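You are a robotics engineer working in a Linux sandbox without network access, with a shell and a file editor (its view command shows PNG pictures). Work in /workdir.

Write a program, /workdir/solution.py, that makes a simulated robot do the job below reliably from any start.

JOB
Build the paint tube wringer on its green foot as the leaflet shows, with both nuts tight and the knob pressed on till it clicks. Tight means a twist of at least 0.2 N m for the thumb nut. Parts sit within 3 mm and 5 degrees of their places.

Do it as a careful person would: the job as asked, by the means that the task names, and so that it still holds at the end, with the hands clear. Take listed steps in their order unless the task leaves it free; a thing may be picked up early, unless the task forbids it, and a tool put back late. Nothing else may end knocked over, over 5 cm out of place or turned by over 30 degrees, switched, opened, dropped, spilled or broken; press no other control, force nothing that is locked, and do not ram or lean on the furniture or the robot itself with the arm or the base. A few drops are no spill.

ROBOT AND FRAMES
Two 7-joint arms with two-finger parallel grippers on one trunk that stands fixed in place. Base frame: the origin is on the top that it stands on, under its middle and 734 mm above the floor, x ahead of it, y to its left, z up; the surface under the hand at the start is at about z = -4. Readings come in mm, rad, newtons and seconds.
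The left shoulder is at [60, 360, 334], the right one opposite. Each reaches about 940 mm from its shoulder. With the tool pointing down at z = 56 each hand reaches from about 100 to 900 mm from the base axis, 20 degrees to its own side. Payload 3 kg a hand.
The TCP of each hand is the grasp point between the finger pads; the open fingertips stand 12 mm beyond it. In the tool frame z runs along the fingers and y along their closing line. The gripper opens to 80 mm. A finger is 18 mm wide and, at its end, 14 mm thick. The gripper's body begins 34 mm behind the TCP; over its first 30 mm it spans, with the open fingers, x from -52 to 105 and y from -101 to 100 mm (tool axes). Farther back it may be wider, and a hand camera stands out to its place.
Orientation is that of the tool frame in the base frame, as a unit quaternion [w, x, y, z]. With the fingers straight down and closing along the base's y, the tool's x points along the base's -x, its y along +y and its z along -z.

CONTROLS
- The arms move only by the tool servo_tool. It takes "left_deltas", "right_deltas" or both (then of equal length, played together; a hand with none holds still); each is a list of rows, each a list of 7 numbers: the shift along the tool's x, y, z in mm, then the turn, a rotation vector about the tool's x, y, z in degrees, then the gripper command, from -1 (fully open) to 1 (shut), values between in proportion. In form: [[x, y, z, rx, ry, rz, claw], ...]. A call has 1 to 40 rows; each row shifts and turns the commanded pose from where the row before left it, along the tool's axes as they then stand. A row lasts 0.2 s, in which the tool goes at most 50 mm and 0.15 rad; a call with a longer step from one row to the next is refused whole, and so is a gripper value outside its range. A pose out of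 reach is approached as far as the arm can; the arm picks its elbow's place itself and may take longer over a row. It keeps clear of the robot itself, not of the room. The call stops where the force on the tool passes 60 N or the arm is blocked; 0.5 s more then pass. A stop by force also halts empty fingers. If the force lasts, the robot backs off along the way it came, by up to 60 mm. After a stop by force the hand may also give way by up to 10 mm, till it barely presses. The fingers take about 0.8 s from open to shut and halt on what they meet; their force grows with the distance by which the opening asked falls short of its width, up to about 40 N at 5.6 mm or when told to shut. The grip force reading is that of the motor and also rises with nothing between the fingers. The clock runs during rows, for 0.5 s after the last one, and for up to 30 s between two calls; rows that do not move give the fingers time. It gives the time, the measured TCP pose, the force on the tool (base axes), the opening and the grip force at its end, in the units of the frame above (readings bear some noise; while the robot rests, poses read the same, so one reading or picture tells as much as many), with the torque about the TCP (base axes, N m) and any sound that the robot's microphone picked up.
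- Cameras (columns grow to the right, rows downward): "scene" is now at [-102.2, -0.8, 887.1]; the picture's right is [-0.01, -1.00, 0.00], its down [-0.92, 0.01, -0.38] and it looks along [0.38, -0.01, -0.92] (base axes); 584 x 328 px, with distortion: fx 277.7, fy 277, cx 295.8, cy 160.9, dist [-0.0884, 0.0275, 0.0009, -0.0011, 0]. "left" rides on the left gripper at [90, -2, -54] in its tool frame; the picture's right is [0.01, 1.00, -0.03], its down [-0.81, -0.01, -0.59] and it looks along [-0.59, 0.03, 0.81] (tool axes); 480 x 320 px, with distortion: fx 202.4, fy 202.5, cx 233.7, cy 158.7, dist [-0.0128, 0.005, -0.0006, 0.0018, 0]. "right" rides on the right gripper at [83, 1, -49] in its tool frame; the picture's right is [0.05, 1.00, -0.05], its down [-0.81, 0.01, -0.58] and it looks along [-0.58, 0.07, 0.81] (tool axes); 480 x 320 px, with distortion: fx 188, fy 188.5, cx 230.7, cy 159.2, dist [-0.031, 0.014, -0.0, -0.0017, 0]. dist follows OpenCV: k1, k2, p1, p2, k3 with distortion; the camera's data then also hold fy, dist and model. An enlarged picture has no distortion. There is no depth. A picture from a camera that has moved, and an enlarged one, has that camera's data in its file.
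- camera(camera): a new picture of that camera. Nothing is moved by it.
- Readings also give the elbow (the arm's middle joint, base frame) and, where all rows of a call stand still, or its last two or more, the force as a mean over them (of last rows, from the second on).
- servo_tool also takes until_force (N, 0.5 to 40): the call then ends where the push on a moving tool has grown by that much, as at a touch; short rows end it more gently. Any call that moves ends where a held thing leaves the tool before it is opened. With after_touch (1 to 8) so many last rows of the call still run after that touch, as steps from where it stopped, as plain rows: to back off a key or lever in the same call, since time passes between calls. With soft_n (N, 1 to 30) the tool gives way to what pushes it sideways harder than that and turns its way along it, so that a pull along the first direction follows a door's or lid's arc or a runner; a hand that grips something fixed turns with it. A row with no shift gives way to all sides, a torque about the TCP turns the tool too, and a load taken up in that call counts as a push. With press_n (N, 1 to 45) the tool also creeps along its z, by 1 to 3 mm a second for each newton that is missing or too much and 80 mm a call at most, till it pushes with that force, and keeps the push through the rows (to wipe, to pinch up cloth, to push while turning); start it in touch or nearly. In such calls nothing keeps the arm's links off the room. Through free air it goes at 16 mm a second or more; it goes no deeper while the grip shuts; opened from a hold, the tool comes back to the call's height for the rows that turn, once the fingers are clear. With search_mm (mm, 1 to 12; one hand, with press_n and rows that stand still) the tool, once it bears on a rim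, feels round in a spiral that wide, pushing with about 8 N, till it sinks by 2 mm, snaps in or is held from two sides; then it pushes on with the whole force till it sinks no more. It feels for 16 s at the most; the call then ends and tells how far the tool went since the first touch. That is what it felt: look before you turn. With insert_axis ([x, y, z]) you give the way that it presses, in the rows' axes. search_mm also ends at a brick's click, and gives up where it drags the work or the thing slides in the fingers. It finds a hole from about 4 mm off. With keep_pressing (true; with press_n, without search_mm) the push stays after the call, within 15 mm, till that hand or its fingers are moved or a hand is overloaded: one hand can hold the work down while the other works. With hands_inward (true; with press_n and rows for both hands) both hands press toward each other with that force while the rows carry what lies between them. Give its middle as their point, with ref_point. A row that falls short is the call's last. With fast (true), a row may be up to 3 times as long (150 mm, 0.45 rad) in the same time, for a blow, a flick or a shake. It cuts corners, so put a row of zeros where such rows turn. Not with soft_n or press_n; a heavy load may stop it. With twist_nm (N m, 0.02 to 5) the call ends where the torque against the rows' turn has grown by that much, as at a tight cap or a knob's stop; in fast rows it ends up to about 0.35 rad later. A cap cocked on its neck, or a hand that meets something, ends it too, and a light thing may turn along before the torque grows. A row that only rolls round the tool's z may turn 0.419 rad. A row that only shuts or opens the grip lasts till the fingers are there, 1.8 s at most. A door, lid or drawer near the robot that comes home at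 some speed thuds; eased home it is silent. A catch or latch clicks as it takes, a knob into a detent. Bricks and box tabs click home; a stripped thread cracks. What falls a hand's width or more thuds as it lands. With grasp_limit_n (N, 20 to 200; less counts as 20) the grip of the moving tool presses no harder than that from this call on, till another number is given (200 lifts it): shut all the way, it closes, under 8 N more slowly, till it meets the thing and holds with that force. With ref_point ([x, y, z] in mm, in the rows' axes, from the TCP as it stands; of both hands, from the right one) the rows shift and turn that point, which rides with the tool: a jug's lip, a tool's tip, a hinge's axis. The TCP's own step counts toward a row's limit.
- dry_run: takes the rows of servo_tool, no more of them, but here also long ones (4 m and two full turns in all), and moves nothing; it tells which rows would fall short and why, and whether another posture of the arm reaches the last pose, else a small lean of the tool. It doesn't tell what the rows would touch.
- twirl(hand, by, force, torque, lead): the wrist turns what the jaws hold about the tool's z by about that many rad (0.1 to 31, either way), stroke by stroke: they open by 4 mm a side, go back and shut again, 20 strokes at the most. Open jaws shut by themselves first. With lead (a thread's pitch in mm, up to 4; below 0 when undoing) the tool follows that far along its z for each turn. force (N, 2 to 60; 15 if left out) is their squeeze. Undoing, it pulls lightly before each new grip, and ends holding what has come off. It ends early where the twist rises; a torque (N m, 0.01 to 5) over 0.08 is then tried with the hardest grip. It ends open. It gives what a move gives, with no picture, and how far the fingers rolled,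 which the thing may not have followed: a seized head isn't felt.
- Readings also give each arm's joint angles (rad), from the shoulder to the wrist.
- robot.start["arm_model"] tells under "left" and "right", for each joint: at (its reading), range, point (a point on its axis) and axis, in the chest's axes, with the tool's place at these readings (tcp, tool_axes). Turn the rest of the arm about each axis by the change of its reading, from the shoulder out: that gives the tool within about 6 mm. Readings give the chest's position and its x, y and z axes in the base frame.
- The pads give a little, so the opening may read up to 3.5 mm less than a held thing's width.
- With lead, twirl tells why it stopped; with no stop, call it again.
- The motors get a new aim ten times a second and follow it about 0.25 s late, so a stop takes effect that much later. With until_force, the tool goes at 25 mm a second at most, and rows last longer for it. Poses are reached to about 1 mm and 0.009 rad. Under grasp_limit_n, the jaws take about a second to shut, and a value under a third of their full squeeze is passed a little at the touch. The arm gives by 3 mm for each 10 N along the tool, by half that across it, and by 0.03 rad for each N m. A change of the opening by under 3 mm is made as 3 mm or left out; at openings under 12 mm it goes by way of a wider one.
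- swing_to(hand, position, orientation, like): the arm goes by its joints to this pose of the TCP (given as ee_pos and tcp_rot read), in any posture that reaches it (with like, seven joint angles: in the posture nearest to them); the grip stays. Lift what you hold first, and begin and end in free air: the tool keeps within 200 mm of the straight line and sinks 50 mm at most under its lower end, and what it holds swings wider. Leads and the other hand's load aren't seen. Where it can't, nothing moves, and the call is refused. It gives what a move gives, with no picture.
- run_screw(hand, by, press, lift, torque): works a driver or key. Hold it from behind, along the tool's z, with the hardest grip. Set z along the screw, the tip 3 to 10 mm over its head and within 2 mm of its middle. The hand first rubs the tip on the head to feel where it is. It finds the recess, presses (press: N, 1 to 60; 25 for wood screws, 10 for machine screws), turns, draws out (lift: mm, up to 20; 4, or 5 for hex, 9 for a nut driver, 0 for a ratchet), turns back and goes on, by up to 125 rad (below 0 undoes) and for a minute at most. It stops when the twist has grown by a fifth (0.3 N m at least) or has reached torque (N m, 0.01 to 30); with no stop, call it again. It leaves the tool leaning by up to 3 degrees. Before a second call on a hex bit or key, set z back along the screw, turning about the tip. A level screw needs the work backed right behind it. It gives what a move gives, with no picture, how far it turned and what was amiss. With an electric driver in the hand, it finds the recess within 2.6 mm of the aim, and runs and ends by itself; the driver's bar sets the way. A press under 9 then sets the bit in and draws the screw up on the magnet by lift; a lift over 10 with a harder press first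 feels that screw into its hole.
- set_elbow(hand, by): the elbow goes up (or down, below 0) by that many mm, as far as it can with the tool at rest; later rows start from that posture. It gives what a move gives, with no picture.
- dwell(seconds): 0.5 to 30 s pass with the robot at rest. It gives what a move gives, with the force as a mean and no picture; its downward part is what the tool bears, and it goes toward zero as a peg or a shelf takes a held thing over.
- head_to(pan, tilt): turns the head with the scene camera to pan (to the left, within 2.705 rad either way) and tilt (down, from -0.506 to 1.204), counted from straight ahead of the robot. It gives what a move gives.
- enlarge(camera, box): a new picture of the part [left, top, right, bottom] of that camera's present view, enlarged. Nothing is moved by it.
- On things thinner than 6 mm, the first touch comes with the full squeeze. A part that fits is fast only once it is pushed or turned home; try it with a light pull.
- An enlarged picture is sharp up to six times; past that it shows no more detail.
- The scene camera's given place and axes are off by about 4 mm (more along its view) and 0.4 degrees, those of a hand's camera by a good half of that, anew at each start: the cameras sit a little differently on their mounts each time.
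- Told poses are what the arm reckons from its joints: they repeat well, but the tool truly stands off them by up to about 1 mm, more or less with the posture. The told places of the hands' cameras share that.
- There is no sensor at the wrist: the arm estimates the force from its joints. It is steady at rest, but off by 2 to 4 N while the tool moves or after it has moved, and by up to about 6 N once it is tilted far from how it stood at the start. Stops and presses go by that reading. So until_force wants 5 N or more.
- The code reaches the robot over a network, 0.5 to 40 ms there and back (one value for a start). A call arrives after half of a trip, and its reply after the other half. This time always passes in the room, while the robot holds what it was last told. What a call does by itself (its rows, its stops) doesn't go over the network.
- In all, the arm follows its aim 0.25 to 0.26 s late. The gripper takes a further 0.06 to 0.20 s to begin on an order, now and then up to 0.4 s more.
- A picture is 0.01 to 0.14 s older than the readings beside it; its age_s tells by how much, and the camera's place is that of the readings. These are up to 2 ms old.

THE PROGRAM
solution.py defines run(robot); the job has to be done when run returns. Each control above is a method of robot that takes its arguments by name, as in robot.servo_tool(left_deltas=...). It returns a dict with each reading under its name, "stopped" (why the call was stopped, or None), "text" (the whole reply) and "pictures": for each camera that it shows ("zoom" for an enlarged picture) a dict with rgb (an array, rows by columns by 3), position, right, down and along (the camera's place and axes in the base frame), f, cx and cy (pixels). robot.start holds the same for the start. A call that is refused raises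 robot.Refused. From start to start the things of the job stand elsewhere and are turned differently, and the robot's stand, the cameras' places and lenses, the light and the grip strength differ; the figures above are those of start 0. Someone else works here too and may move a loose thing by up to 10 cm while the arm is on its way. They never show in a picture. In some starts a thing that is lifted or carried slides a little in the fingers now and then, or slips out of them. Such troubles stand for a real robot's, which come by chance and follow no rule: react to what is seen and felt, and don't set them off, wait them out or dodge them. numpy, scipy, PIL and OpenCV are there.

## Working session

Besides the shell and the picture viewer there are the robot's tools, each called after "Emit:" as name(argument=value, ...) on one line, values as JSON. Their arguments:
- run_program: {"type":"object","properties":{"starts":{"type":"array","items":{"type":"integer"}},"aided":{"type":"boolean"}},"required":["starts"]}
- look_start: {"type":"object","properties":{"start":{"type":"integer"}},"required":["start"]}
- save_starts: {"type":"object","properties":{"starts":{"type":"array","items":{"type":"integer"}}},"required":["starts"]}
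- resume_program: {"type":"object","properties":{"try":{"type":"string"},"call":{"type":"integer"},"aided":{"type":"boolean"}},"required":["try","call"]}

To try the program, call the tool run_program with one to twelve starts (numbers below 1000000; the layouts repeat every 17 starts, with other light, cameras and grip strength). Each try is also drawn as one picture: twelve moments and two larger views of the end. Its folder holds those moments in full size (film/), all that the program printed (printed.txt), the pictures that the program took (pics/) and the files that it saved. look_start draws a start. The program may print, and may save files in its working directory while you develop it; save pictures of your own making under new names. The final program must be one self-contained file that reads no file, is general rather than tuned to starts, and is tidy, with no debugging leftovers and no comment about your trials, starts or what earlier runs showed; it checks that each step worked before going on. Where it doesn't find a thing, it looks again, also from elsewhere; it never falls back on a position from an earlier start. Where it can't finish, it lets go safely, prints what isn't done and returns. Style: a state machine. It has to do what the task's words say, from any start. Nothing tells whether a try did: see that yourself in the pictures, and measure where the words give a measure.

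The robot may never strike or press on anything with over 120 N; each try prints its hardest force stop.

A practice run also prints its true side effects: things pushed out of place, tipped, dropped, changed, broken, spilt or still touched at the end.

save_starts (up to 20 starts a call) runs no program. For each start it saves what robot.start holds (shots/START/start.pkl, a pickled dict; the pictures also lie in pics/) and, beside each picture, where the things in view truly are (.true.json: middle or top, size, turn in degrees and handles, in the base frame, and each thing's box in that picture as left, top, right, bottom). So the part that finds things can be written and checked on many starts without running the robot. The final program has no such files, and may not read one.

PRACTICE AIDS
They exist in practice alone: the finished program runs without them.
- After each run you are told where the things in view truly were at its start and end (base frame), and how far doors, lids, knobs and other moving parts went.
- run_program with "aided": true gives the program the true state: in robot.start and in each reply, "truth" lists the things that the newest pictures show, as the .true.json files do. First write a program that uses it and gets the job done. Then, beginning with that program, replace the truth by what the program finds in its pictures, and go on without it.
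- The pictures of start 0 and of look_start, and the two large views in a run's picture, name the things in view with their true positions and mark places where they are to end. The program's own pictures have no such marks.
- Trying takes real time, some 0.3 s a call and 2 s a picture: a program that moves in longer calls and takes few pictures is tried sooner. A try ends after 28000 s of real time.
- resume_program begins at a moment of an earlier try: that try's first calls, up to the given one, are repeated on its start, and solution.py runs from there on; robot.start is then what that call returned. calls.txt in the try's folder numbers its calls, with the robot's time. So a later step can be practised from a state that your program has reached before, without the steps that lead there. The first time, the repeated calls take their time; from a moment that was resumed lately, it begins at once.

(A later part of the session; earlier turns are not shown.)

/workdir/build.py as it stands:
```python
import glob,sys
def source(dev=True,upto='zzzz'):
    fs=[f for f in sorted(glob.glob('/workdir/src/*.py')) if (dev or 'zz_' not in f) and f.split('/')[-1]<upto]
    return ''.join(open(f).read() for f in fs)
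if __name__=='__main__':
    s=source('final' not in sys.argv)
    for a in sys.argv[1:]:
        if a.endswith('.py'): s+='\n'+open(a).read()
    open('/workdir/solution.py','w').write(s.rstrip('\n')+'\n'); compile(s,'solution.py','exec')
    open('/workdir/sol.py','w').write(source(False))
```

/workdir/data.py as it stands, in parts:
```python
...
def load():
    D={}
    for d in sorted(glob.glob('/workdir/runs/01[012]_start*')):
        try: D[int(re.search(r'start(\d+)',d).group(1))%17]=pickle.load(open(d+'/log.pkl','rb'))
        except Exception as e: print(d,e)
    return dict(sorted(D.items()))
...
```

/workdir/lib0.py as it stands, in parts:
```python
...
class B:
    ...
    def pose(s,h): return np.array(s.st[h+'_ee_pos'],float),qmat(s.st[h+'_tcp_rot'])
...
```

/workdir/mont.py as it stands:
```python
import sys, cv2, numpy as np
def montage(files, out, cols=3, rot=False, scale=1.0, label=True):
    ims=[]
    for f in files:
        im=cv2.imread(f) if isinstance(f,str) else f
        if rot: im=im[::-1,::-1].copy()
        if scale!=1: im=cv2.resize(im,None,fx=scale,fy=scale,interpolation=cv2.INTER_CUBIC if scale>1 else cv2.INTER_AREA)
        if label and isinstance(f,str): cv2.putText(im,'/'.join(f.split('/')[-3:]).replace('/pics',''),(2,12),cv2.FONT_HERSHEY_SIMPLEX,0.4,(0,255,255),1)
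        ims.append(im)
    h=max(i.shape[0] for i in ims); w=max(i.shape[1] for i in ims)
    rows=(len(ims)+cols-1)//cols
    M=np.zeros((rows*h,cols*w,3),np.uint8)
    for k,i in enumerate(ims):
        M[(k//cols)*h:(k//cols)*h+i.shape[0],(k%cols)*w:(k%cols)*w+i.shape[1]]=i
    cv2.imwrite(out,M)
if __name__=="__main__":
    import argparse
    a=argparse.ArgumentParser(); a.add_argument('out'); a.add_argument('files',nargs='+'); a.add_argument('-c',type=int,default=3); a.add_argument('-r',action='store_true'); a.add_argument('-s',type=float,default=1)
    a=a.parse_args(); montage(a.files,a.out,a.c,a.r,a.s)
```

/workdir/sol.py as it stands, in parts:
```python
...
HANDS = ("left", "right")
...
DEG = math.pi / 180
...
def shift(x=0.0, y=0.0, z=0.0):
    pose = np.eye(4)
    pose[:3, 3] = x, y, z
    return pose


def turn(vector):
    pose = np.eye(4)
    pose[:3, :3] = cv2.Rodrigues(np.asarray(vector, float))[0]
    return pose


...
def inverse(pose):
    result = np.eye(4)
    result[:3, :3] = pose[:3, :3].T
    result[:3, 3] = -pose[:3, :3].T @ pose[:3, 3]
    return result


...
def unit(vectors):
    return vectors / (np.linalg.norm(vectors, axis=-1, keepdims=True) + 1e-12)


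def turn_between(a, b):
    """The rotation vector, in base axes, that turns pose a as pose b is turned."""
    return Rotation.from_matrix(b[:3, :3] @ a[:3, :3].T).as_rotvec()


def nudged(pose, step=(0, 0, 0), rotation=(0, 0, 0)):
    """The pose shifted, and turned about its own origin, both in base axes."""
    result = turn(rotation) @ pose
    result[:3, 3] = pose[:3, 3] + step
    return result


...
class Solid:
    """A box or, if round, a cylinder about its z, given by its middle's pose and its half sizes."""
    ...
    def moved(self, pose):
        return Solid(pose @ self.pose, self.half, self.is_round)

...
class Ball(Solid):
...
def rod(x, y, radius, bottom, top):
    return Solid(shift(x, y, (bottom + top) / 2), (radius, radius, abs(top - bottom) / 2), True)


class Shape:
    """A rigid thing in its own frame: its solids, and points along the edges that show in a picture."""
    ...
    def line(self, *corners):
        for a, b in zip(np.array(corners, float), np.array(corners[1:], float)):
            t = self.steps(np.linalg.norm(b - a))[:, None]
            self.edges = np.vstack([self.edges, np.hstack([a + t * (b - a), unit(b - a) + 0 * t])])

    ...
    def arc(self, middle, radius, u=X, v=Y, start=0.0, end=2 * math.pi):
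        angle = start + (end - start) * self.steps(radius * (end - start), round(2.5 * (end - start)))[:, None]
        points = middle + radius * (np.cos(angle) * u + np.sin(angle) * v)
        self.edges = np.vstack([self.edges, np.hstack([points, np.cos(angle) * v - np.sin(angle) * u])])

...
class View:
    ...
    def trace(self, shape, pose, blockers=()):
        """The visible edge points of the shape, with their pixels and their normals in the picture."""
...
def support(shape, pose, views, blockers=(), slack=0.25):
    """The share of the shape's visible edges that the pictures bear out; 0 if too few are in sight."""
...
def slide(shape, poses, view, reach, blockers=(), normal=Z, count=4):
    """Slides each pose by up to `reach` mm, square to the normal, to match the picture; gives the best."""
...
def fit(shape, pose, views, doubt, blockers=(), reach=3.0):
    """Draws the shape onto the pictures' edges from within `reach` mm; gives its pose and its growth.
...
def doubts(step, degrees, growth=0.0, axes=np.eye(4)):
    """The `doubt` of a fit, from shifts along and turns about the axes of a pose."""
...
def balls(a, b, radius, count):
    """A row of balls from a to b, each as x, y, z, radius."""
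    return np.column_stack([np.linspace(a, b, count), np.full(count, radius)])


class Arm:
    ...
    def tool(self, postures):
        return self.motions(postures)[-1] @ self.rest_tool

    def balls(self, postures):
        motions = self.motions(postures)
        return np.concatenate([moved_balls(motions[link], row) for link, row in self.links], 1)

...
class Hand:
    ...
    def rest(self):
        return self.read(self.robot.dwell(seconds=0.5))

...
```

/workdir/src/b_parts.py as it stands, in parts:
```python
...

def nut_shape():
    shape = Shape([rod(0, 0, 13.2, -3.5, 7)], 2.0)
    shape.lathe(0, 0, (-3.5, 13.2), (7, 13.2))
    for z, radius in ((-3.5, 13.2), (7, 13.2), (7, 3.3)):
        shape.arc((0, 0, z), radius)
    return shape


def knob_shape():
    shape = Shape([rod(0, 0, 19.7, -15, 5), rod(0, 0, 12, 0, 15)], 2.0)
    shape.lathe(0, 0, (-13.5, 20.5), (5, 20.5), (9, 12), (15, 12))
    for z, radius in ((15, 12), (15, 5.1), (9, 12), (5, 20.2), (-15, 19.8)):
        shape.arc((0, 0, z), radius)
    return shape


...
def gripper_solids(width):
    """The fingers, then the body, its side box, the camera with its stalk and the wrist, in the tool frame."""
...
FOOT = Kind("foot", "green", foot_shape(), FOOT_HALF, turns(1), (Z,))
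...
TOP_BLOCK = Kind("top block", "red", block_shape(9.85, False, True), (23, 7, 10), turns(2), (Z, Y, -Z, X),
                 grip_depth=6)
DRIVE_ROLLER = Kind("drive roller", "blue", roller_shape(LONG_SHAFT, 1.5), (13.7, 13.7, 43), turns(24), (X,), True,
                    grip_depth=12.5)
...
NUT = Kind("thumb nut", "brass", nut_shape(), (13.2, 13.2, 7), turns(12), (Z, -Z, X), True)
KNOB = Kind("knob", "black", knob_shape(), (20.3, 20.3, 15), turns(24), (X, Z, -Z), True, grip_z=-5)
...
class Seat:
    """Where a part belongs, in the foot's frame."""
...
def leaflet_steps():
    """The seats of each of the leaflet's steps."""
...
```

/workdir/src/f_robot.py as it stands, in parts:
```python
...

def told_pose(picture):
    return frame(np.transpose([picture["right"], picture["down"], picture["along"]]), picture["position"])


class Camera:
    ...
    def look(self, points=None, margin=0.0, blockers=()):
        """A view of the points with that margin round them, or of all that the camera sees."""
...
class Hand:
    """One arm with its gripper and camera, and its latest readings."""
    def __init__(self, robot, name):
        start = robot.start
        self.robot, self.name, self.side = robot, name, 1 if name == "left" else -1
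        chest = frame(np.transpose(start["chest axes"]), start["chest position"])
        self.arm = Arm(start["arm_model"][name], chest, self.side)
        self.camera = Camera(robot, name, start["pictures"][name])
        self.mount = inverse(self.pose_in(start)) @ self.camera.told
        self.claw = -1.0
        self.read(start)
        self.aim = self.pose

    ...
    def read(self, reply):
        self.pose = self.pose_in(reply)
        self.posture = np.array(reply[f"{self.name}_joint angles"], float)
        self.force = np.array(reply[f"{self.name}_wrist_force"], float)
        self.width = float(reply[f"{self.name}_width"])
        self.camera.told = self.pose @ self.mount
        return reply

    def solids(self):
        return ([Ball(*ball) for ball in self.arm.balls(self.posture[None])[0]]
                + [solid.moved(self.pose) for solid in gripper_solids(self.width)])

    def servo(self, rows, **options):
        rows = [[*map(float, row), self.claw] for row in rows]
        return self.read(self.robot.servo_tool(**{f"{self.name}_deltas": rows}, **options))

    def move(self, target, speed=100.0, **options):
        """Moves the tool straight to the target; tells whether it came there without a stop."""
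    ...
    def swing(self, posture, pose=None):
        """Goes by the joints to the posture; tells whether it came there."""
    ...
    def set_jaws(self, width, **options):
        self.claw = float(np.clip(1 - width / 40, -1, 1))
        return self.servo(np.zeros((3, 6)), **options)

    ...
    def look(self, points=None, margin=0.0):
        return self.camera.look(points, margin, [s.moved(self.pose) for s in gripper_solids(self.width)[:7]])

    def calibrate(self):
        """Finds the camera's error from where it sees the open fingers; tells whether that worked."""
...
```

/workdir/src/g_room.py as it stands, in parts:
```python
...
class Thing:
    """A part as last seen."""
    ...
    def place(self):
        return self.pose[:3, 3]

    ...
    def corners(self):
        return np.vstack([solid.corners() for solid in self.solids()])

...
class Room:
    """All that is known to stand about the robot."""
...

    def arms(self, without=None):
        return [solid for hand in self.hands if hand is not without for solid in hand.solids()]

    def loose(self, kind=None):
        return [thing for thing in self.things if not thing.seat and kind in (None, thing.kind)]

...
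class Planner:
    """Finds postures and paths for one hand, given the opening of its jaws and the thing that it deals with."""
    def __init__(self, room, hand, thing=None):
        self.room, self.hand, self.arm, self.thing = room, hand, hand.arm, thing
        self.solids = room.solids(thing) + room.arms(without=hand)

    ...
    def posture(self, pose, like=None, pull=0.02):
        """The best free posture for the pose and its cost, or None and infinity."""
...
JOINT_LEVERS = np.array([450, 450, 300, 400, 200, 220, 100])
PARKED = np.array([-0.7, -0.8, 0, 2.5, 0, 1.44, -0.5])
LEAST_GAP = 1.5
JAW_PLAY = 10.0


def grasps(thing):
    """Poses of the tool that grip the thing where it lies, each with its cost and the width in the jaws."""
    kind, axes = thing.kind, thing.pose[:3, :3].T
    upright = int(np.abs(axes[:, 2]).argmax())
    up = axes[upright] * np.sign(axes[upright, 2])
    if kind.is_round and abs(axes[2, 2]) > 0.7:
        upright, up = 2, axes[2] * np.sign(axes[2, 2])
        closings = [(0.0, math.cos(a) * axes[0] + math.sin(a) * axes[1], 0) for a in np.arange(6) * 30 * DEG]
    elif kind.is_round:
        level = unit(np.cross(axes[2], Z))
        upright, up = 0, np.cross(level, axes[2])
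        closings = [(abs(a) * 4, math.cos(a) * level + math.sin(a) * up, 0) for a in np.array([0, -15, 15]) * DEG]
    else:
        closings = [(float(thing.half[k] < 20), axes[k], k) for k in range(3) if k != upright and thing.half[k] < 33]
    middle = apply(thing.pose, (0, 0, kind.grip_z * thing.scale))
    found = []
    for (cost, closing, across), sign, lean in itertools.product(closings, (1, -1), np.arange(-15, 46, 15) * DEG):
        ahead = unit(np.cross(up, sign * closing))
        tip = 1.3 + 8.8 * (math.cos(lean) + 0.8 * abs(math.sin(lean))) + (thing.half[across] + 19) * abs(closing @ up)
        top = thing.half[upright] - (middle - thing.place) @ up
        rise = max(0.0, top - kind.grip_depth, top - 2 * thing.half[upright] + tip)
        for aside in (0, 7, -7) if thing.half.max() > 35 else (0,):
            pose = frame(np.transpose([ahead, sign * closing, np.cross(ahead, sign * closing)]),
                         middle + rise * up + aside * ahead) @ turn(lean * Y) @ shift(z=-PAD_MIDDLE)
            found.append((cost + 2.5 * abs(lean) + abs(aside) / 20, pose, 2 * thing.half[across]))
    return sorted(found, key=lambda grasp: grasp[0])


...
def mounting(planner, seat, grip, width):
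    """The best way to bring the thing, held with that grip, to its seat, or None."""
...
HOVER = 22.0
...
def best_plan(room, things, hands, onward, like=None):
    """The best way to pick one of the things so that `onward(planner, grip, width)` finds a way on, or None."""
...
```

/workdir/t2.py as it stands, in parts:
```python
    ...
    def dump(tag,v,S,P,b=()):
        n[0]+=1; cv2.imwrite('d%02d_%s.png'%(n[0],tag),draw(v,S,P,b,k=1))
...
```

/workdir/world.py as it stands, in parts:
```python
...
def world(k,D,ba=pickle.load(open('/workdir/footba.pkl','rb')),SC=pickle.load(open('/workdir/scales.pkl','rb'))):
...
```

```bash
cd /workdir; python3 - <<'E'
s=open('/workdir/src/g_room.py').read()
s=s.replace("tip = 1.3 +","tip = 1.8 +")
s=s.replace('''    def arms(self, without=None):
        return [solid for hand in self.hands if hand is not without for solid in hand.solids()]
''','''    def other(self, hand):
        return self.hands[hand is self.hands[0]]
''')
s=s.replace("room.solids(thing) + room.arms(without=hand)","room.solids(thing) + room.other(hand).solids(room.other(hand).parked)")
s=s.replace("PARKED = np.array([-0.7, -0.8, 0, 2.5, 0, 1.44, -0.5])\n","")
open('/workdir/src/g_room.py','w').write(s)
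s=open('/workdir/src/f_robot.py').read()
a=s.index('    def solids(self'); b=s.index('    def servo(self')
s=s[:a]+'''    def solids(self, posture):
        return ([Ball(*ball) for ball in self.arm.balls(posture[None])[0]]
                + [solid.moved(self.arm.tool(posture[None])[0]) for solid in gripper_solids(self.width)])

'''+s[b:]
s=s.replace("self.claw = -1.0\n","self.claw, self.parked = -1.0, PARKED\n")
s=s.replace("def told_pose","PARKED = np.array([-0.7, -0.8, 0, 2.5, 0, 1.44, -0.5])\n\n\ndef told_pose")
open('/workdir/src/f_robot.py','w').write(s)
s=open('/workdir/src/b_parts.py').read()
a=s.index('def nut_shape'); b=s.index('def knob_shape')
s=s[:a]+'''def nut_shape():
    shape = Shape([rod(0, 0, 13.05, -3.5, 7)], 2.0)
    for z in (-3.5, 7):
        shape.line(*[(13.5 * math.cos(a), 13.5 * math.sin(a), z) for a in np.arange(15, 376, 30) * DEG])
    shape.arc((0, 0, 7), 3.3)
    return shape


'''+s[b:]
open('/workdir/src/b_parts.py','w').write(s)
E
cat > src/k_job.py <<'E'

# ---------------------------------------------------------------------------------------- the job

class Hitch(Exception):
    """A step did not work out."""


class Job:
    """The state machine. Each state is a method that returns the next state."""

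    def __init__(self, robot):
        self.robot = robot
        self.hands = [Hand(robot, name) for name in HANDS]
        self.room = Room(self.hands)
        self.steps = leaflet_steps()
        self.seat = self.plan = self.hand = self.thing = self.grip = self.reach = None

    def run(self, state):
        while state:
            state = state()

    def choose(self):
        room = self.room
        done = [thing.seat for thing in room.things]
        seats = [seat for step in self.steps for seat in step if seat not in done]
        if not seats:
            return self.finish
        self.seat = seats[0]
        self.plan = best_plan(room, room.loose(self.seat.kind), self.hands, self.onward)
        self.hand, self.thing = self.plan.hand, self.plan.thing
        return self.approach

    def onward(self, planner, grip, width):
        return mounting(planner, self.seat, grip, width)

    def approach(self):
        hand, reach = self.hand, self.plan.reach
        self.park(self.room.other(hand))
        hand.set_jaws(self.plan.width + JAW_PLAY)
        self.travel(hand, reach.posture, reach.start)
        return self.grasp

    def grasp(self):
        hand, thing, reach = self.hand, self.thing, self.plan.reach
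        grip, back = inverse(reach.pose) @ thing.pose, reach.start[:3, 3] - reach.pose[:3, 3]
        views = [hand.look(thing.corners(), 12)]
        if not locate(self.room, thing, views, 10):
            raise Hitch("gone")
        hand.move(nudged(thing.pose @ inverse(grip), 22 * unit(back)), 70)
        views.append(hand.look(thing.corners(), 6))
        if not locate(self.room, thing, views, 0):
            raise Hitch("gone")
        hand.move(thing.pose @ inverse(grip), 25, until_force=10)
        hand.set_jaws(0)
        self.grip = inverse(hand.pose) @ thing.pose
        hand.move(nudged(hand.aim, 5 * Z), 25)
        hand.move(nudged(hand.aim, back - 5 * Z), 70)
        return self.carry

    def carry(self):
        self.measure_grip()
        self.reach = self.onward(Planner(self.room, self.hand, self.thing), self.grip, self.plan.width)
        self.target = self.reach.pose @ self.grip
        self.travel(self.hand, self.reach.posture, self.reach.start)
        return self.align

    def align(self):
        hand, room = self.hand, self.room
        self.measure_grip()
        foot = room.foot
        goal = room.goal(self.seat)
        views = [hand.look(foot.corners(), 5), hand.look(goal[:3, 3] + [0 * Z, self.seat.travel * Z], 35)]
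        blockers = room.solids(foot)
        seen, _ = fit(foot.shape, foot.pose, views, doubts(0.7, 0.1), blockers, 2.0)
        note("foot", foot.shape, seen, views, blockers, foot.pose)
        self.target = seen @ inverse(foot.pose) @ self.target
        return {NUT: self.screw, KNOB: self.press}.get(self.thing.kind, self.lower)

    def lower(self):
        hand, room = self.hand, self.room
        end = self.target @ inverse(self.grip)
        top = self.reach.start[2, 3] - self.reach.pose[2, 3]
        hand.move(nudged(end, (top - HOVER + 4) * Z), 40)
        hand.move(nudged(end, -0.7 * Z), 15, until_force=12)
        print("   lowered", ps(inverse(end) @ hand.pose), hand.force)
        hand.set_jaws(self.plan.width + JAW_PLAY)
        self.grip = None
        hand.move(nudged(hand.aim, top * Z), 70)
        return self.check

    def screw(self):
        return None

    def press(self):
        return None

    def check(self):
        room, thing = self.room, self.thing
        thing.pose = room.goal(self.seat)
        locate(room, thing, [self.hand.look(thing.corners(), 8)], 0)
        thing.seat = self.seat
        return self.choose

    def finish(self):
        for hand in self.hands:
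            self.park(hand)

    def measure_grip(self):
        hand, thing = self.hand, self.thing
        thing.pose = hand.pose @ self.grip
        views = [hand.look(thing.corners(), 6)]
        seen, _ = fit(thing.shape, thing.pose, views, doubts((1.5, 0.5, 1.5), (1, 4, 1), axes=hand.pose))
        note("held", thing.shape, seen, views, (), thing.pose)
        thing.pose, self.grip = seen, inverse(hand.pose) @ seen

    def park(self, hand):
        if np.abs(hand.posture - hand.parked).max() > 0.2:
            self.travel(hand, hand.parked)

    def travel(self, hand, posture, pose=None):
        holds = hand is self.hand and self.grip is not None
        route = Planner(self.room, hand, self.thing if holds else None).route(posture, self.grip if holds else None)
        if route is None:
            raise Hitch("there is no free way for the arm")
        for stop in route:
            if not hand.swing(stop, pose if stop is route[-1] else None):
                raise Hitch("the arm was stopped on its way")


def locate(room, thing, views, reach):
    blockers = room.solids(thing)
    seeds = [thing.pose]
    if reach:
        seeds = slide(thing.shape, [nudged(thing.pose, rotation=a * DEG * Z) for a in range(-15, 16, 5)], views[-1], reach, blockers)
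    poses = [fit(thing.shape, seed, views, doubts(4, (0.5, 0.5, 4)), blockers)[0] for seed in seeds]
    seen = max(poses, key=lambda pose: support(thing.shape, pose, views, blockers))
    note("part", thing.shape, seen, views, blockers, thing.pose)
    thing.pose = seen
    return True


def run(robot):
    job = Job(robot)
    job.run(job.prepare)
E
cat > src/zz_dev.py <<'E'


import sys,time,pickle,os; sys.path.insert(0,'/workdir')
np.set_printoptions(precision=2,suppress=True,linewidth=200)
ps=lambda P:'%s %s'%(P[:3,3].round(1),Rotation.from_matrix(P[:3,:3]).as_rotvec(degrees=True).round(1))
COUNT=[0,0]
def note(tag,shape,pose,views,blockers,old):
    COUNT[0]+=1
    print('   %03d %s d %s %s sup'%(COUNT[0],tag,(pose[:3,3]-old[:3,3]).round(1),(turn_between(old,pose)/DEG).round(1)),['%.2f'%support(shape,pose,[v],blockers) for v in views])
    for i,v in enumerate(views):
        im=v.rgb[...,::-1].copy()
        for u in v.trace(shape,pose,blockers)[1]: cv2.circle(im,tuple(np.round(u*8).astype(int).tolist()),5,(0,255,0),-1,cv2.LINE_AA,3)
        cv2.imwrite('d%03d_%s%d.jpg'%(COUNT[0],tag,i),im)
class Proxy:
    def __init__(s,r): s.__dict__['r']=r
    def __getattr__(s,n):
        a=getattr(s.r,n)
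        if n in('start','Refused'): return a
        def f(**k):
            COUNT[1]+=1; r=a(**k); s.__dict__['last']=r
            if r.get('stopped'): print('   STOP',n,r['stopped'])
            for l in r['text'].split('\n'):
                if 'sound' in l or 'heard' in l: print('   ',l)
            return r
        return f
def save(job,state):
    class P(pickle.Pickler):
        def persistent_id(s,o):
            if isinstance(o,Proxy): return 'robot'
            if isinstance(o,Kind): return [k for k,v in globals().items() if v is o][0]
            if isinstance(o,type) and globals().get(o.__name__) is o: return o.__name__
    P(open('job%03d.pkl'%COUNT[1],'wb')).dump((job,state.__name__))
def restore(path,robot):
    class U(pickle.Unpickler):
        def persistent_load(s,k): return robot if k=='robot' else globals()[k]
    job,name=U(open(path,'rb')).load(); return job,getattr(job,name)
def loop(job,state):
    while state:
        print('[%d] %s'%(COUNT[1],state.__name__),*([job.seat.name,job.hand.name,'cost %.1f'%job.plan.cost] if state.__name__=='approach' else []),flush=True)
        if state.__name__ in('screw','press','choose'): save(job,state)
        state=state()
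E
cat > t4.py <<'E'
def run(robot):
    import world
    job=Job(Proxy(robot)); R=job.room
    for h in job.hands: h.swing(h.parked); print(h.calibrate())
    W=world.world(0,world.load()); R.scale=W.scale; R.table=-3.7; R.leaflets=[Solid(s.pose,s.half) for s in W.leaflets]
    R.foot=Thing(FOOT,shift(343.1,11,7.7)@turn(-5.1*DEG*Z),R.scale)
    K={k.name:k for k in globals().values() if isinstance(k,Kind)}
    R.things=[Thing(K[t.kind.name],t.pose,R.scale) for t in W.things]
    for t in R.things:
        if t.kind is DRIVE_ROLLER: t.pose=shift(386,268,17)@turn(243*DEG*Z)@turn(90*DEG*Y)@shift(0,0,-11.4)
    # move the awkward top block first
    t=[t for t in R.things if t.kind is TOP_BLOCK and t.place[0]>400][0]
    job.seat=Seat('spot',TOP_BLOCK,shift(-130,0,-2)@turn(90*DEG*Z),40); job.plan=best_plan(R,[t],job.hands,job.onward); job.hand,job.thing=job.plan.hand,t
    s=job.approach
    while s!=job.choose: s=s()
    t.seat=None
    loop(job,job.choose)
E
python3 build.py t4.py
```

```text
(no output)
```

Emit:
run_program(starts=[0], aided=true)

```text
start 0: the program ran to its end; ended at 272 s after 230 calls; force stops 0; side effects: wr nut1 is still touched; picture: runs/015_start0/film.png
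truly, at the start (base frame, mm): brass saddle middle [399.0, -136.0, 11.0], turned -42.0 degrees; brass saddle middle [80.0, 152.0, 11.0], turned 47.0 degrees; spacer block middle [303.0, 283.0, 11.0], turned 25.0 degrees; spacer block middle [251.0, -183.0, 11.0], turned -107.0 degrees; top block middle [287.0, 101.0, 6.0], turned 166.0 degrees; top block middle [422.0, -2.0, 6.0], turned 58.0 degrees; drive roller middle [386.0, 268.0, 17.0], turned 153.0 degrees; top roller middle [449.0, 251.0, 17.0], turned -27.0 degrees; bridge plate middle [432.0, -255.0, 18.0], turned -89.0 degrees; thumb nut middle [127.0, -212.0, 3.0], turned -162.0 degrees; thumb nut middle [270.0, -281.0, 3.0], turned -48.0 degrees; winding knob middle [401.0, -366.0, 24.0], turned 29.0 degrees; leaflet middle [616.0, 30.0, 129.0], turned -91.0 degrees; roller board middle [419.0, 266.0, 2.0], turned -117.0 degrees; bridge board middle [402.0, -292.0, 5.0], turned -89.0 degrees
truly, at the end (base frame, mm): brass saddle middle [339.0, -38.0, 22.0], turned 86.0 degrees; spacer block middle [339.0, -38.0, 50.0], turned 86.0 degrees; top block middle [339.0, -38.0, 74.0], turned 85.0 degrees; drive roller middle [342.0, -1.0, 36.0], turned -5.0 degrees; top roller middle [343.0, 10.0, 64.0], turned -5.0 degrees; bridge plate middle [344.0, 11.0, 87.0], turned -95.0 degrees; thumb nut middle [127.0, -212.0, 3.0], turned -162.0 degrees; thumb nut middle [352.0, -38.0, 135.0], turned -50.0 degrees; winding knob middle [401.0, -366.0, 24.0], turned 25.0 degrees; leaflet middle [616.0, 30.0, 129.0], turned -91.0 degrees; bridge board middle [402.0, -292.0, 5.0], turned -89.0 degrees; roller board middle [421.0, 265.0, 2.0], turned -117.0 degrees
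0.7 1.1] [ 0.3 -0.2  0.2] sup ['0.57', '0.59']
[142] carry
   039 held d [ 0.1 -1.  -0. ] [ 0.6 -0.3  0.1] sup ['0.64']
[145] align
   040 held d [-0.1 -0.1  0. ] [ 0.1 -0.   0.1] sup ['0.62']
   041 foot d [0.  0.5 0.4] [ 0.2 -0.1 -0. ] sup ['0.80', '0.89']
[148] lower
   lowered [-1.2 -0.1 -0.9] [ 0.2 -0.1  0.2] [-1.4 -0.7  1.7]
[152] check
   042 part d [-0.2  1.4  1.2] [ 0.3 -0.  -0. ] sup ['0.73']
[153] choose
[153] approach right top block left cost 1.0
[156] grasp
   043 part d [-0.8 -0.3 -0. ] [-0.1  0.  -0.1] sup ['0.97']
   044 part d [-0.6  0.1  0.9] [-0.1 -0.1 -0. ] sup ['0.94', '0.76']
[163] carry
   045 held d [ 1.3 -0.1 -0.6] [ 0.4  1.3 -0.2] sup ['0.82']
[166] align
   046 held d [ 0.  -0.2 -0.4] [ 0.3 -0.  -0. ] sup ['0.86']
   047 foot d [0.1 1.1 0.8] [ 0.1 -0.1 -0. ] sup ['0.92', '0.85']
[169] lower
   lowered [-0.6  0.1 -0.2] [-0.1  0.  -0.1] [-1.4 -3.6  2.5]
[173] check
   048 part d [0.  0.3 0.8] [-0.5  0.1 -0.1] sup ['0.96']
[174] choose
[174] approach left top block left cost 3.1
[177] grasp
   049 part d [-0.6  0.1  0.6] [ 0.1 -0.2  0.3] sup ['0.95']
   050 part d [-0.3 -0.   0.4] [-0.1 -0.1 -0.1] sup ['0.93', '0.63']
[184] carry
   051 held d [ 0.5 -0.1 -0.1] [ 0.4  1.4 -0.4] sup ['0.85']
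[187] align
   052 held d [ 0.1  0.1 -0.3] [ 0.2 -0.2  0.2] sup ['0.87']
   053 foot d [0.3 1.1 0. ] [ 0.3 -0.1  0. ] sup ['0.86', '0.89']
[190] lower
   lowered [-0.7  0.2 -0.4] [-0.2 -0.2  0.2] [-0.8 -2.8  2.4]
[194] check
   054 part d [0.5 0.7 1.1] [-0.4  0.1 -0.2] sup ['0.91']
[195] choose
[195] approach bridge plate left cost 0.3
[197] grasp
   055 part d [-0.7  0.5  0.1] [ 0.4 -0.   0.2] sup ['1.00']
   056 part d [0.  0.  0.6] [0.1 0.  0. ] sup ['0.90', '0.81']
[204] carry
   057 held d [ 0.2 -0.4 -0.3] [-0.1 -0.  -0. ] sup ['0.85']
[207] align
   058 held d [-0.3 -0.  -0.2] [-0.  -0.  -0.2] sup ['0.87']
   059 foot d [ 0.  -0.1  0.5] [-0.1 -0.   0.1] sup ['0.78', '0.00']
[210] lower
   lowered [ 0.2  0.3 -0.3] [-0.   0.3  0. ] [-1.  -0.9  0.9]
[214] check
   060 part d [ 0.3  0.3 -0. ] [ 0.2 -0.1  0. ] sup ['0.82']
[215] choose
[215] approach right thumb nut left cost 3.5
[218] grasp
   061 part d [-0.1 -0.3  0.5] [ -0.   -0.1 -13.8] sup ['0.85']
   062 part d [-0.2  0.3  0.6] [ 0.1  0.2 -0.5] sup ['0.82', '0.72']
[225] carry
   063 held d [ 1.2 -1.  -1. ] [-0.2 -0.2  0. ] sup ['1.00']
[227] align
   064 held d [-0.  -0.8 -0.3] [-0.1 -0.1 -0.1] sup ['0.96']
   065 foot d [-0.7  0.5  0.5] [ 0.1  0.  -0. ] sup ['0.89', '0.75']
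[230] screw
```

```bash
cd /workdir/runs/015_start0; grep -v "^\[.*\] \(grasp\|carry\|align\|lower\|check\|choose\)" printed.txt | sed -n 10,52p; python3 ../../mont.py /tmp/a.png d020_part1.jpg d022_held0.jpg d024_part0.jpg d040_held0.jpg d059_foot0.jpg d062_part1.jpg d064_held0.jpg d065_foot1.jpg -c 4 -s .85
```

```text
[26] approach right brass saddle left cost 3.7
   007 part d [ 0.4 -0.6  0. ] [-0.4 -0.3 -0.2] sup ['0.99']
   008 part d [ 0.1 -0.1  0.4] [-0.  -0.2 -0.1] sup ['0.96', '0.76']
   009 held d [ 0.5  0.6 -0.4] [-0.6 -0.5  0.3] sup ['0.85']
   010 held d [ 0.4 -0.   0.2] [-1.3  0.  -0.2] sup ['0.93']
   011 foot d [0.  0.9 0.8] [ 0.1 -0.1 -0. ] sup ['0.92', '0.89']
   lowered [-0.3 -0.4  0.2] [ 0.  -0.1 -0.1] [-0.6 -3.9  0. ]
   012 part d [0.4 0.8 0.5] [ 0.1 -0.2  0. ] sup ['0.98']
[48] approach left brass saddle right cost 4.3
   013 part d [ 0.2 -0.5 -0.1] [ 0.1 -0.1  0. ] sup ['0.99']
   014 part d [0.1 0.2 0.4] [-0.2  0.   0.1] sup ['0.99', '0.59']
   015 held d [-0.3 -0.4 -0.2] [ 0.2 -0.   0.2] sup ['0.86']
   016 held d [-0.4 -0.3  0. ] [-0.2 -0.1  0. ] sup ['0.93']
   017 foot d [-0.1 -0.9  0.6] [-0.1  0.1  0. ] sup ['0.95', '0.95']
   lowered [-0.3  0.3  0.2] [ 0.1 -0.1 -0.2] [ 0.5 -0.6 -2.1]
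   018 part d [ 0.2 -0.4  0.1] [0.  0.3 0.4] sup ['0.89']
[71] approach drive roller right cost 5.7
   019 part d [-0.  -0.1  1.2] [-0.2  0.1  0.2] sup ['0.67']
   020 part d [0.2 0.1 0.1] [-0.3  0.2  0.2] sup ['0.64', '0.61']
   021 held d [-0.1  0.2  0.3] [ 0.4 -0.2  0.3] sup ['0.65']
   022 held d [ 0.3  0.1 -0.5] [ 0.1 -0.   0.1] sup ['0.59']
   023 foot d [ 0.1 -0.3  0. ] [-0.1  0.1  0.1] sup ['0.87', '0.87']
   STOP servo_tool stopped in row 25 (right hand): the force on the tool changed by as much as was asked; the commanded pose now lies on the row's line, as far along as the tool got
   lowered [ -4.3   5.2 -10. ] [-0.2 -0.1 -0.2] [ 0.8 -0.7 -1.1]
   024 part d [-0.7 -2.8  2.3] [-0.4  0.  -0.1] sup ['0.75']
[91] approach right spacer block right cost 2.1
   025 part d [-0.3 -0.3  0.5] [-0.1  0.1  0.2] sup ['0.94']
   026 part d [ 0.1  0.2 -0.2] [0.1 0.  0.1] sup ['0.93', '0.92']
   027 held d [ 0.1 -0.  -0. ] [-0.4  0.9 -0.3] sup ['0.89']
   028 held d [-0.3  0.6  0.1] [ 0.2 -0.   0. ] sup ['0.85']
   029 foot d [-0.4 -0.2  0. ] [-0.1  0.1  0. ] sup ['0.85', '0.83']
   lowered [-0.8 -0.4  0.4] [ 0.1 -0.1  0.2] [ 0.8  1.2 -0.7]
   030 part d [0.1 0.2 0.1] [ 0.1  0.1 -1.3] sup ['0.31']
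[112] approach left spacer block left cost 2.2
   031 part d [0.5 1.1 0.4] [-0.1 -0.1  0.5] sup ['0.92']
   032 part d [-0.  -0.   0.2] [-0.4  0.1 -0.1] sup ['0.91', '0.90']
   033 held d [-0.2 -0.9 -0.2] [ 1.4 -0.4  0.1] sup ['0.90']
   034 held d [-0.1 -0.1 -0.2] [-0.   0.1 -0.2] sup ['0.89']
   035 foot d [0.3 1.3 0.3] [ 0.3 -0.1  0. ] sup ['0.91', '0.90']
   lowered [-1.1  0.4  0.3] [-0.  -0.3  0.1] [-2.  -7.5  2.7]
   036 part d [-0.3  0.6  0.8] [0.  0.1 0.3] sup ['0.88']
[133] approach top roller left cost 0.6
   037 part d [ 1.4 -0.6  0.2] [-0.3  0.2  0.1] sup ['0.62']
```

View /tmp/a.png

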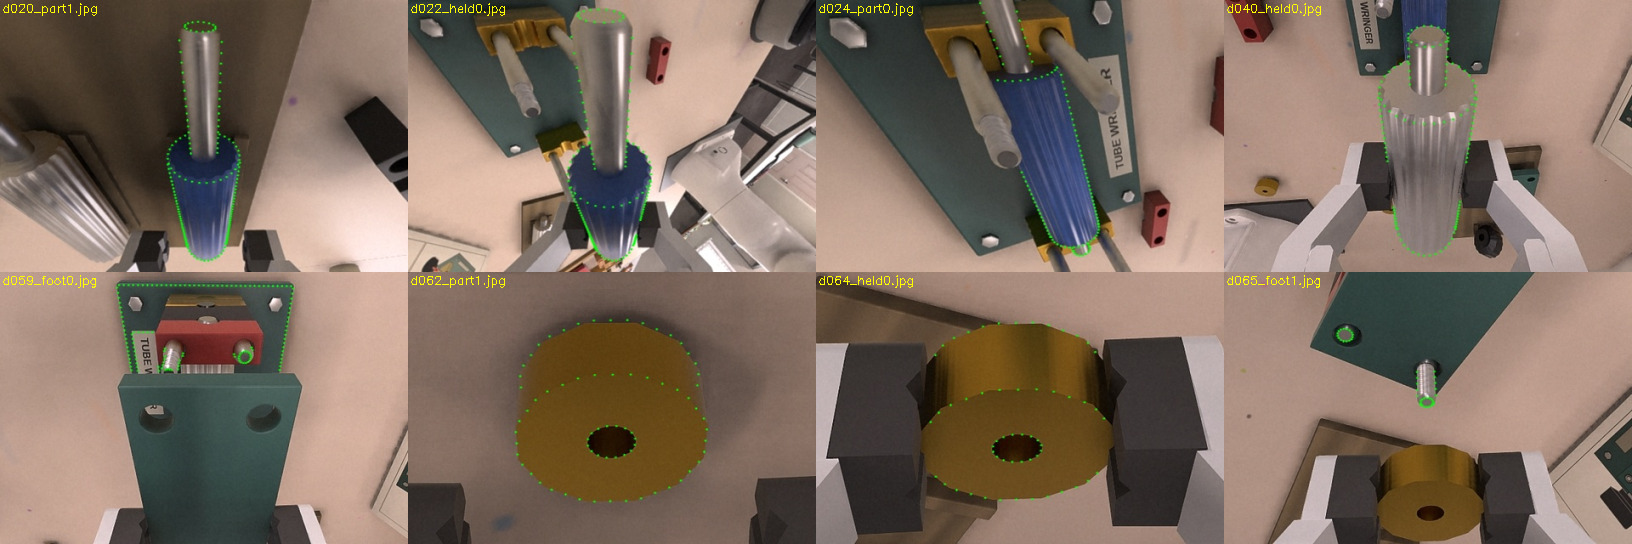

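```bash
cd /workdir
cat > t5.py <<'E'
def run(robot):
    rb=Proxy(robot); job,state=restore('/workdir/runs/015_start0/job230.pkl',rb); R=job.room; h=job.hand
    short=lambda r:print('\n'.join(l for l in r['text'].split('\n') if not l.startswith((R.other(h).name,'chest','head',h.name+'_elbow',h.name+'_tcp'))))
    print('grip',ps(job.grip),h.width)
    end=job.target@inverse(job.grip); s=R.scale
    h.move(nudged(end,(16*s+3)*Z),30)
    for z in (16,14,12,10,8,6,4,2):
        ok=h.move(nudged(end,z*s*Z),8,until_force=6); r=h.rest(); print(z,(h.pose[:3,3]-end[:3,3]),h.force,r[h.name+'_moment'])
        if not ok or h.force[2]>6: break
    h.look(h.pose[:3,3],40)
    r=h.read(rb.twirl(hand=h.name,by=12,lead=1.0,force=15,torque=0.35)); short(r); print(h.pose[:3,3]-end[:3,3]); h.look(h.pose[:3,3],40)
    print([t for t in rb.camera(camera=h.name)['truth'] if 'nut' in t['name']])
    r=h.read(rb.twirl(hand=h.name,by=31,lead=1.0,force=15,torque=0.35)); short(r); print(h.pose[:3,3]-end[:3,3]); h.look(h.pose[:3,3],40)
E
python3 build.py t5.py
```

```text
(no output)
```

Emit:
resume_program(try="015_start0", call=230, aided=true)

```text
start 0: the program ran to its end; ended at 334 s after 15 calls; force stops 0; side effects: none; picture: runs/016_start0/film.png
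truly, at the start (base frame, mm): brass saddle middle [399.0, -136.0, 11.0], turned -42.0 degrees; brass saddle middle [80.0, 152.0, 11.0], turned 47.0 degrees; spacer block middle [303.0, 283.0, 11.0], turned 25.0 degrees; spacer block middle [251.0, -183.0, 11.0], turned -107.0 degrees; top block middle [287.0, 101.0, 6.0], turned 166.0 degrees; top block middle [422.0, -2.0, 6.0], turned 58.0 degrees; drive roller middle [386.0, 268.0, 17.0], turned 153.0 degrees; top roller middle [449.0, 251.0, 17.0], turned -27.0 degrees; bridge plate middle [432.0, -255.0, 18.0], turned -89.0 degrees; thumb nut middle [127.0, -212.0, 3.0], turned -162.0 degrees; thumb nut middle [270.0, -281.0, 3.0], turned -48.0 degrees; winding knob middle [401.0, -366.0, 24.0], turned 29.0 degrees; leaflet middle [616.0, 30.0, 129.0], turned -91.0 degrees; roller board middle [419.0, 266.0, 2.0], turned -117.0 degrees; bridge board middle [402.0, -292.0, 5.0], turned -89.0 degrees
truly, at the end (base frame, mm): brass saddle middle [339.0, -38.0, 22.0], turned 86.0 degrees; brass saddle middle [347.0, 60.0, 22.0], turned -95.0 degrees; spacer block middle [339.0, -38.0, 50.0], turned 86.0 degrees; spacer block middle [347.0, 60.0, 50.0], turned -95.0 degrees; top block middle [348.0, 60.0, 74.0], turned 85.0 degrees; top block middle [339.0, -38.0, 74.0], turned 85.0 degrees; drive roller middle [342.0, -1.0, 36.0], turned -5.0 degrees; top roller middle [343.0, 10.0, 64.0], turned -5.0 degrees; bridge plate middle [344.0, 11.0, 87.0], turned -95.0 degrees; thumb nut middle [127.0, -212.0, 3.0], turned -162.0 degrees; thumb nut middle [358.0, -8.0, 98.0], turned -121.0 degrees; winding knob middle [401.0, -366.0, 24.0], turned 25.0 degrees; leaflet middle [616.0, 30.0, 129.0], turned -91.0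 degrees; bridge board middle [402.0, -292.0, 5.0], turned -89.0 degrees; roller board middle [421.0, 265.0, 2.0], turned -117.0 degrees
grip [-2.9  0.   8.1] [126.9 127.2   0.7] 23.8
16 [-0.1  -0.35 15.12] [0.5 0.2 0. ] [0.04, 0.0, -0.03]
14 [ 0.   -0.55 14.12] [0.5 0.4 1.5] [-0.06, -0.01, -0.03]
12 [ 0.2  -0.35 14.02] [-0.2  0.9  5.2] [-0.06, 0.0, -0.06]
   STOP servo_tool stopped in row 2 (left hand): the force on the tool changed by as much as was asked; the commanded pose now lies on the row's line, as far along as the tool got
10 [ 0.2  -0.25 13.92] [-0.2  0.5 -0.2] [-0.06, -0.06, -0.03]
   STOP twirl the grip shut on nothing
time_s: 304.1
left_ee_pos: [353.5, -35.7, 116.8]
left_wrist_force: [-0.5, -1.8, 0.7]
left_mean force: [-0.27, -1.81, 0.67]
left_moment: [0.13, -0.18, -0.07]
left_width: 5.0
left_gripper_force: 19.3
left_joint angles: [0.499, 0.248, 0.412, 2.419, -0.197, 0.508, -0.763]
fingers rolled: 3.84
strokes: 2
stopped: the grip shut on nothing
[ 2.5   0.15 10.62]
[{'name': 'thumb nut', 'centre': [127.0, -212.0, 3.0], 'size': [26.0, 26.0, 13.0], 'yaw': -162.0, 'tilt': 0, 'foot_top_z': [-4.0, 10.0]}, {'name': 'thumb nut', 'centre': [358.0, -8.0, 98.0], 'size': [26.0, 26.0, 13.0], 'yaw': -121.0, 'tilt': 180, 'foot_top_z': [91.0, 104.0]}]
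   STOP twirl it turns too hard, or the strokes slip, at about 0.28 N m
time_s: 333.7
left_ee_pos: [352.9, -39.1, 115.3]
left_wrist_force: [0.6, -1.3, -0.4]
left_mean force: [0.51, -1.22, -0.42]
left_moment: [0.11, 0.06, 0.04]
left_width: 11.9
left_gripper_force: 0.0
left_joint angles: [0.265, 0.298, 0.634, 2.403, -0.344, 0.525, -1.895]
fingers rolled: 1.92
strokes: 4
stopped: it turns too hard, or the strokes slip, at about 0.28 N m
[ 1.9  -3.25  9.12]
```

```bash
cd /workdir/runs/016_start0; ls pics film | tail -30; python3 ../../mont.py /tmp/a.png $(ls pics/*.png | tail -4) -c 4 -s .85
```

```text
film:
00_0s.png
01_19s.png
02_45s.png
03_63s.png
04_81s.png
05_105s.png
06_125s.png
07_157s.png
08_186s.png
09_219s.png
10_272s.png
11_334s.png

pics:
265_zoom.json
265_zoom.png
275_zoom.json
275_zoom.png
278_zoom.json
278_zoom.png
279_left.json
279_left.png
282_zoom.json
282_zoom.png
```

View /tmp/a.png

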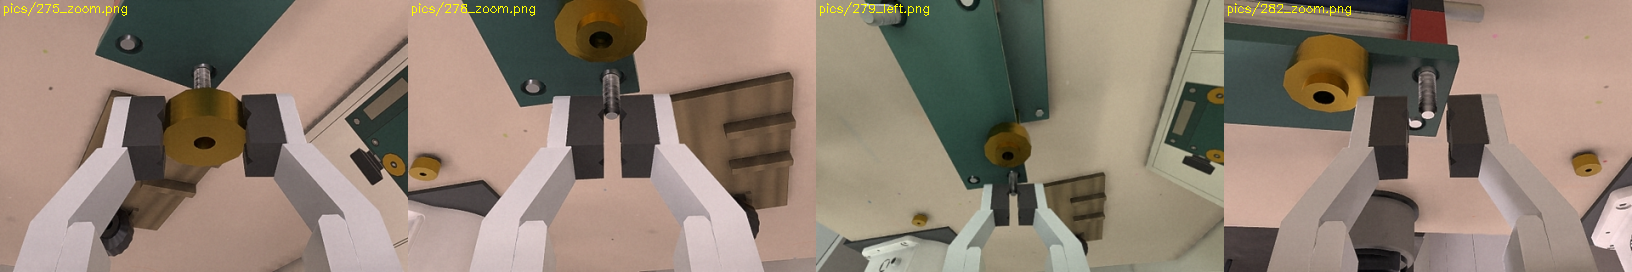

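```bash
cd /workdir; cat > t5.py <<'E'
def run(robot):
    rb=Proxy(robot); job,state=restore('/workdir/runs/015_start0/job230.pkl',rb); R=job.room; h=job.hand
    short=lambda r:print('\n'.join(l for l in r['text'].split('\n') if not l.startswith((R.other(h).name,'chest','head',h.name+'_elbow',h.name+'_tcp',h.name+'_mean','time'))))
    print('grip',ps(job.grip),h.width,h.posture,h.arm.limits[6])
    s=R.scale; tgt=job.target
    nut=lambda:(h.pose@job.grip)[:3,3]-tgt[:3,3]
    def spun(a): return tgt@turn(a*Z)@inverse(job.grip)
    h.move(nudged(spun(1.0),35*Z)); print(h.posture)
    end=spun(1.0)
    h.move(nudged(end,(16*s+3)*Z),30)
    h.move(nudged(end,10*Z),8,until_force=6); print(nut())
    for i in range(4):
        r=h.servo([[0,0,0,0,0,8]]*7,press_n=5,ref_point=job.grip[:3,3].tolist()); print(nut(),h.force,r[h.name+'_moment'],h.posture)
    short(r); h.aim=h.pose
    h.look(h.pose[:3,3],40)
    print(h.move(nudged(h.pose,3*Z),8,until_force=5),nut(),h.force); 
    h.set_jaws(34); T=h.pose.copy(); T[:2,3]=tgt[:2,3]; h.move(T,20); h.look(h.pose[:3,3],40)
    for i in range(4):
        r=h.read(rb.twirl(hand=h.name,by=31 if i else 12,lead=1.0,force=15,torque=0.35)); short(r); print(nut()); h.look(h.pose[:3,3],40)
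        print([t for t in rb.camera(camera=h.name)['truth'] if 'nut' in t['name']][-1])
        if r['stopped']: break
E
python3 build.py t5.py
```

```text
(no output)
```

Emit:
resume_program(try="015_start0", call=230, aided=true)

```text
start 0: the program ran to its end; ended at 427 s after 21 calls; force stops 0; side effects: none; picture: runs/017_start0/film.png
truly, at the start (base frame, mm): brass saddle middle [399.0, -136.0, 11.0], turned -42.0 degrees; brass saddle middle [80.0, 152.0, 11.0], turned 47.0 degrees; spacer block middle [303.0, 283.0, 11.0], turned 25.0 degrees; spacer block middle [251.0, -183.0, 11.0], turned -107.0 degrees; top block middle [287.0, 101.0, 6.0], turned 166.0 degrees; top block middle [422.0, -2.0, 6.0], turned 58.0 degrees; drive roller middle [386.0, 268.0, 17.0], turned 153.0 degrees; top roller middle [449.0, 251.0, 17.0], turned -27.0 degrees; bridge plate middle [432.0, -255.0, 18.0], turned -89.0 degrees; thumb nut middle [127.0, -212.0, 3.0], turned -162.0 degrees; thumb nut middle [270.0, -281.0, 3.0], turned -48.0 degrees; winding knob middle [401.0, -366.0, 24.0], turned 29.0 degrees; leaflet middle [616.0, 30.0, 129.0], turned -91.0 degrees; roller board middle [419.0, 266.0, 2.0], turned -117.0 degrees; bridge board middle [402.0, -292.0, 5.0], turned -89.0 degrees
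truly, at the end (base frame, mm): brass saddle middle [339.0, -38.0, 22.0], turned 86.0 degrees; brass saddle middle [347.0, 60.0, 22.0], turned -95.0 degrees; spacer block middle [339.0, -38.0, 50.0], turned 86.0 degrees; spacer block middle [347.0, 60.0, 50.0], turned -95.0 degrees; top block middle [348.0, 60.0, 74.0], turned 85.0 degrees; top block middle [339.0, -38.0, 74.0], turned 85.0 degrees; drive roller middle [342.0, -1.0, 36.0], turned -5.0 degrees; top roller middle [343.0, 10.0, 64.0], turned -5.0 degrees; bridge plate middle [344.0, 11.0, 87.0], turned -95.0 degrees; thumb nut middle [127.0, -212.0, 3.0], turned -162.0 degrees; thumb nut middle [353.0, -39.0, 98.0], turned 113.0 degrees; winding knob middle [401.0, -366.0, 24.0], turned 25.0 degrees; leaflet middle [616.0, 30.0, 129.0], turned -91.0 degrees; bridge board middle [402.0, -292.0, 5.0], turned -89.0 degrees; roller board middle [421.0, 265.0, 2.0], turned -117.0 degrees
grip [-2.9  0.   8.1] [126.9 127.2   0.7] 23.8 [ 0.65  0.17  0.28  2.42 -0.1   0.57 -0.13] [-3.65  2.08]
[ 0.75  0.17  0.18  2.42 -0.06  0.56  0.84]
   STOP servo_tool stopped in row 6 (left hand): the force on the tool changed by as much as was asked; the commanded pose now lies on the row's line, as far along as the tool got
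[ 0.23 -0.11 13.83]
[ 0.49 -1.7  11.74] [ 1.7 -4.2  1.6] [0.04, -0.04, 0.01] [ 0.6   0.24  0.32  2.42 -0.13  0.51 -0.09]
[-0.54 -1.69  5.35] [ 0.8 -4.4  0.6] [0.01, -0.06, -0.06] [ 0.44  0.27  0.46  2.41 -0.25  0.5  -0.99]
[-1.03 -0.79  4.28] [-4.  -0.3  6.1] [-0.17, -0.07, 0.06] [ 0.26  0.32  0.63  2.4  -0.36  0.52 -1.88]
[-0.5   0.28  4.28] [-0.3  0.9  4.5] [0.02, 0.04, -0.11] [ 0.08  0.38  0.81  2.38 -0.52  0.56 -2.74]
left_ee_pos: [353.6, -40.5, 110.4]
left_wrist_force: [-0.3, 0.9, 4.5]
left_moment: [0.02, 0.04, -0.11]
left_width: 23.0
left_gripper_force: 40.0
left_joint angles: [0.082, 0.377, 0.806, 2.382, -0.52, 0.562, -2.74]
left joints allow a turn about the tool's z of: [1.222, -5.236]
True [-0.49  0.3   4.28] [ 0.9 -0.2 -2. ]
left_ee_pos: [352.1, -39.1, 109.2]
left_wrist_force: [-0.9, 0.3, 0.7]
left_moment: [-0.09, -0.09, -0.13]
left_width: 37.3
left_gripper_force: 0.1
left_joint angles: [0.079, 0.382, 0.812, 2.379, -0.527, 0.579, -2.175]
fingers rolled: 12.008
strokes: 5
[-2.98  0.46  3.1 ]
{'name': 'thumb nut', 'centre': [353.0, -39.0, 101.0], 'size': [26.0, 26.0, 13.0], 'yaw': -177.0, 'tilt': 0, 'foot_top_z': [94.0, 107.0]}
left_ee_pos: [352.8, -39.1, 107.8]
left_wrist_force: [-0.7, -1.0, -0.7]
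left_moment: [0.12, -0.01, 0.0]
left_width: 36.4
left_gripper_force: 0.1
left_joint angles: [-0.199, 0.576, 1.079, 2.347, -0.845, 0.703, -3.372]
fingers rolled: 17.104
strokes: 6
[1.03 2.32 1.68]
{'name': 'thumb nut', 'centre': [353.0, -39.0, 98.0], 'size': [26.0, 26.0, 13.0], 'yaw': -78.0, 'tilt': 0, 'foot_top_z': [91.0, 105.0]}
   STOP twirl the twist at the wrist rose to the torque asked for
left_ee_pos: [352.6, -39.5, 107.9]
left_wrist_force: [-0.5, -0.5, 0.3]
left_moment: [-0.07, -0.13, 0.06]
left_width: 36.7
left_gripper_force: 0.1
left_joint angles: [-0.07, 0.466, 0.951, 2.365, -0.695, 0.627, -2.573]
fingers rolled: 2.601
strokes: 3
stopped: the twist at the wrist rose to the torque asked for
[-1.56  1.29  1.79]
{'name': 'thumb nut', 'centre': [353.0, -39.0, 98.0], 'size': [26.0, 26.0, 13.0], 'yaw': 113.0, 'tilt': 0, 'foot_top_z': [91.0, 104.0]}
```

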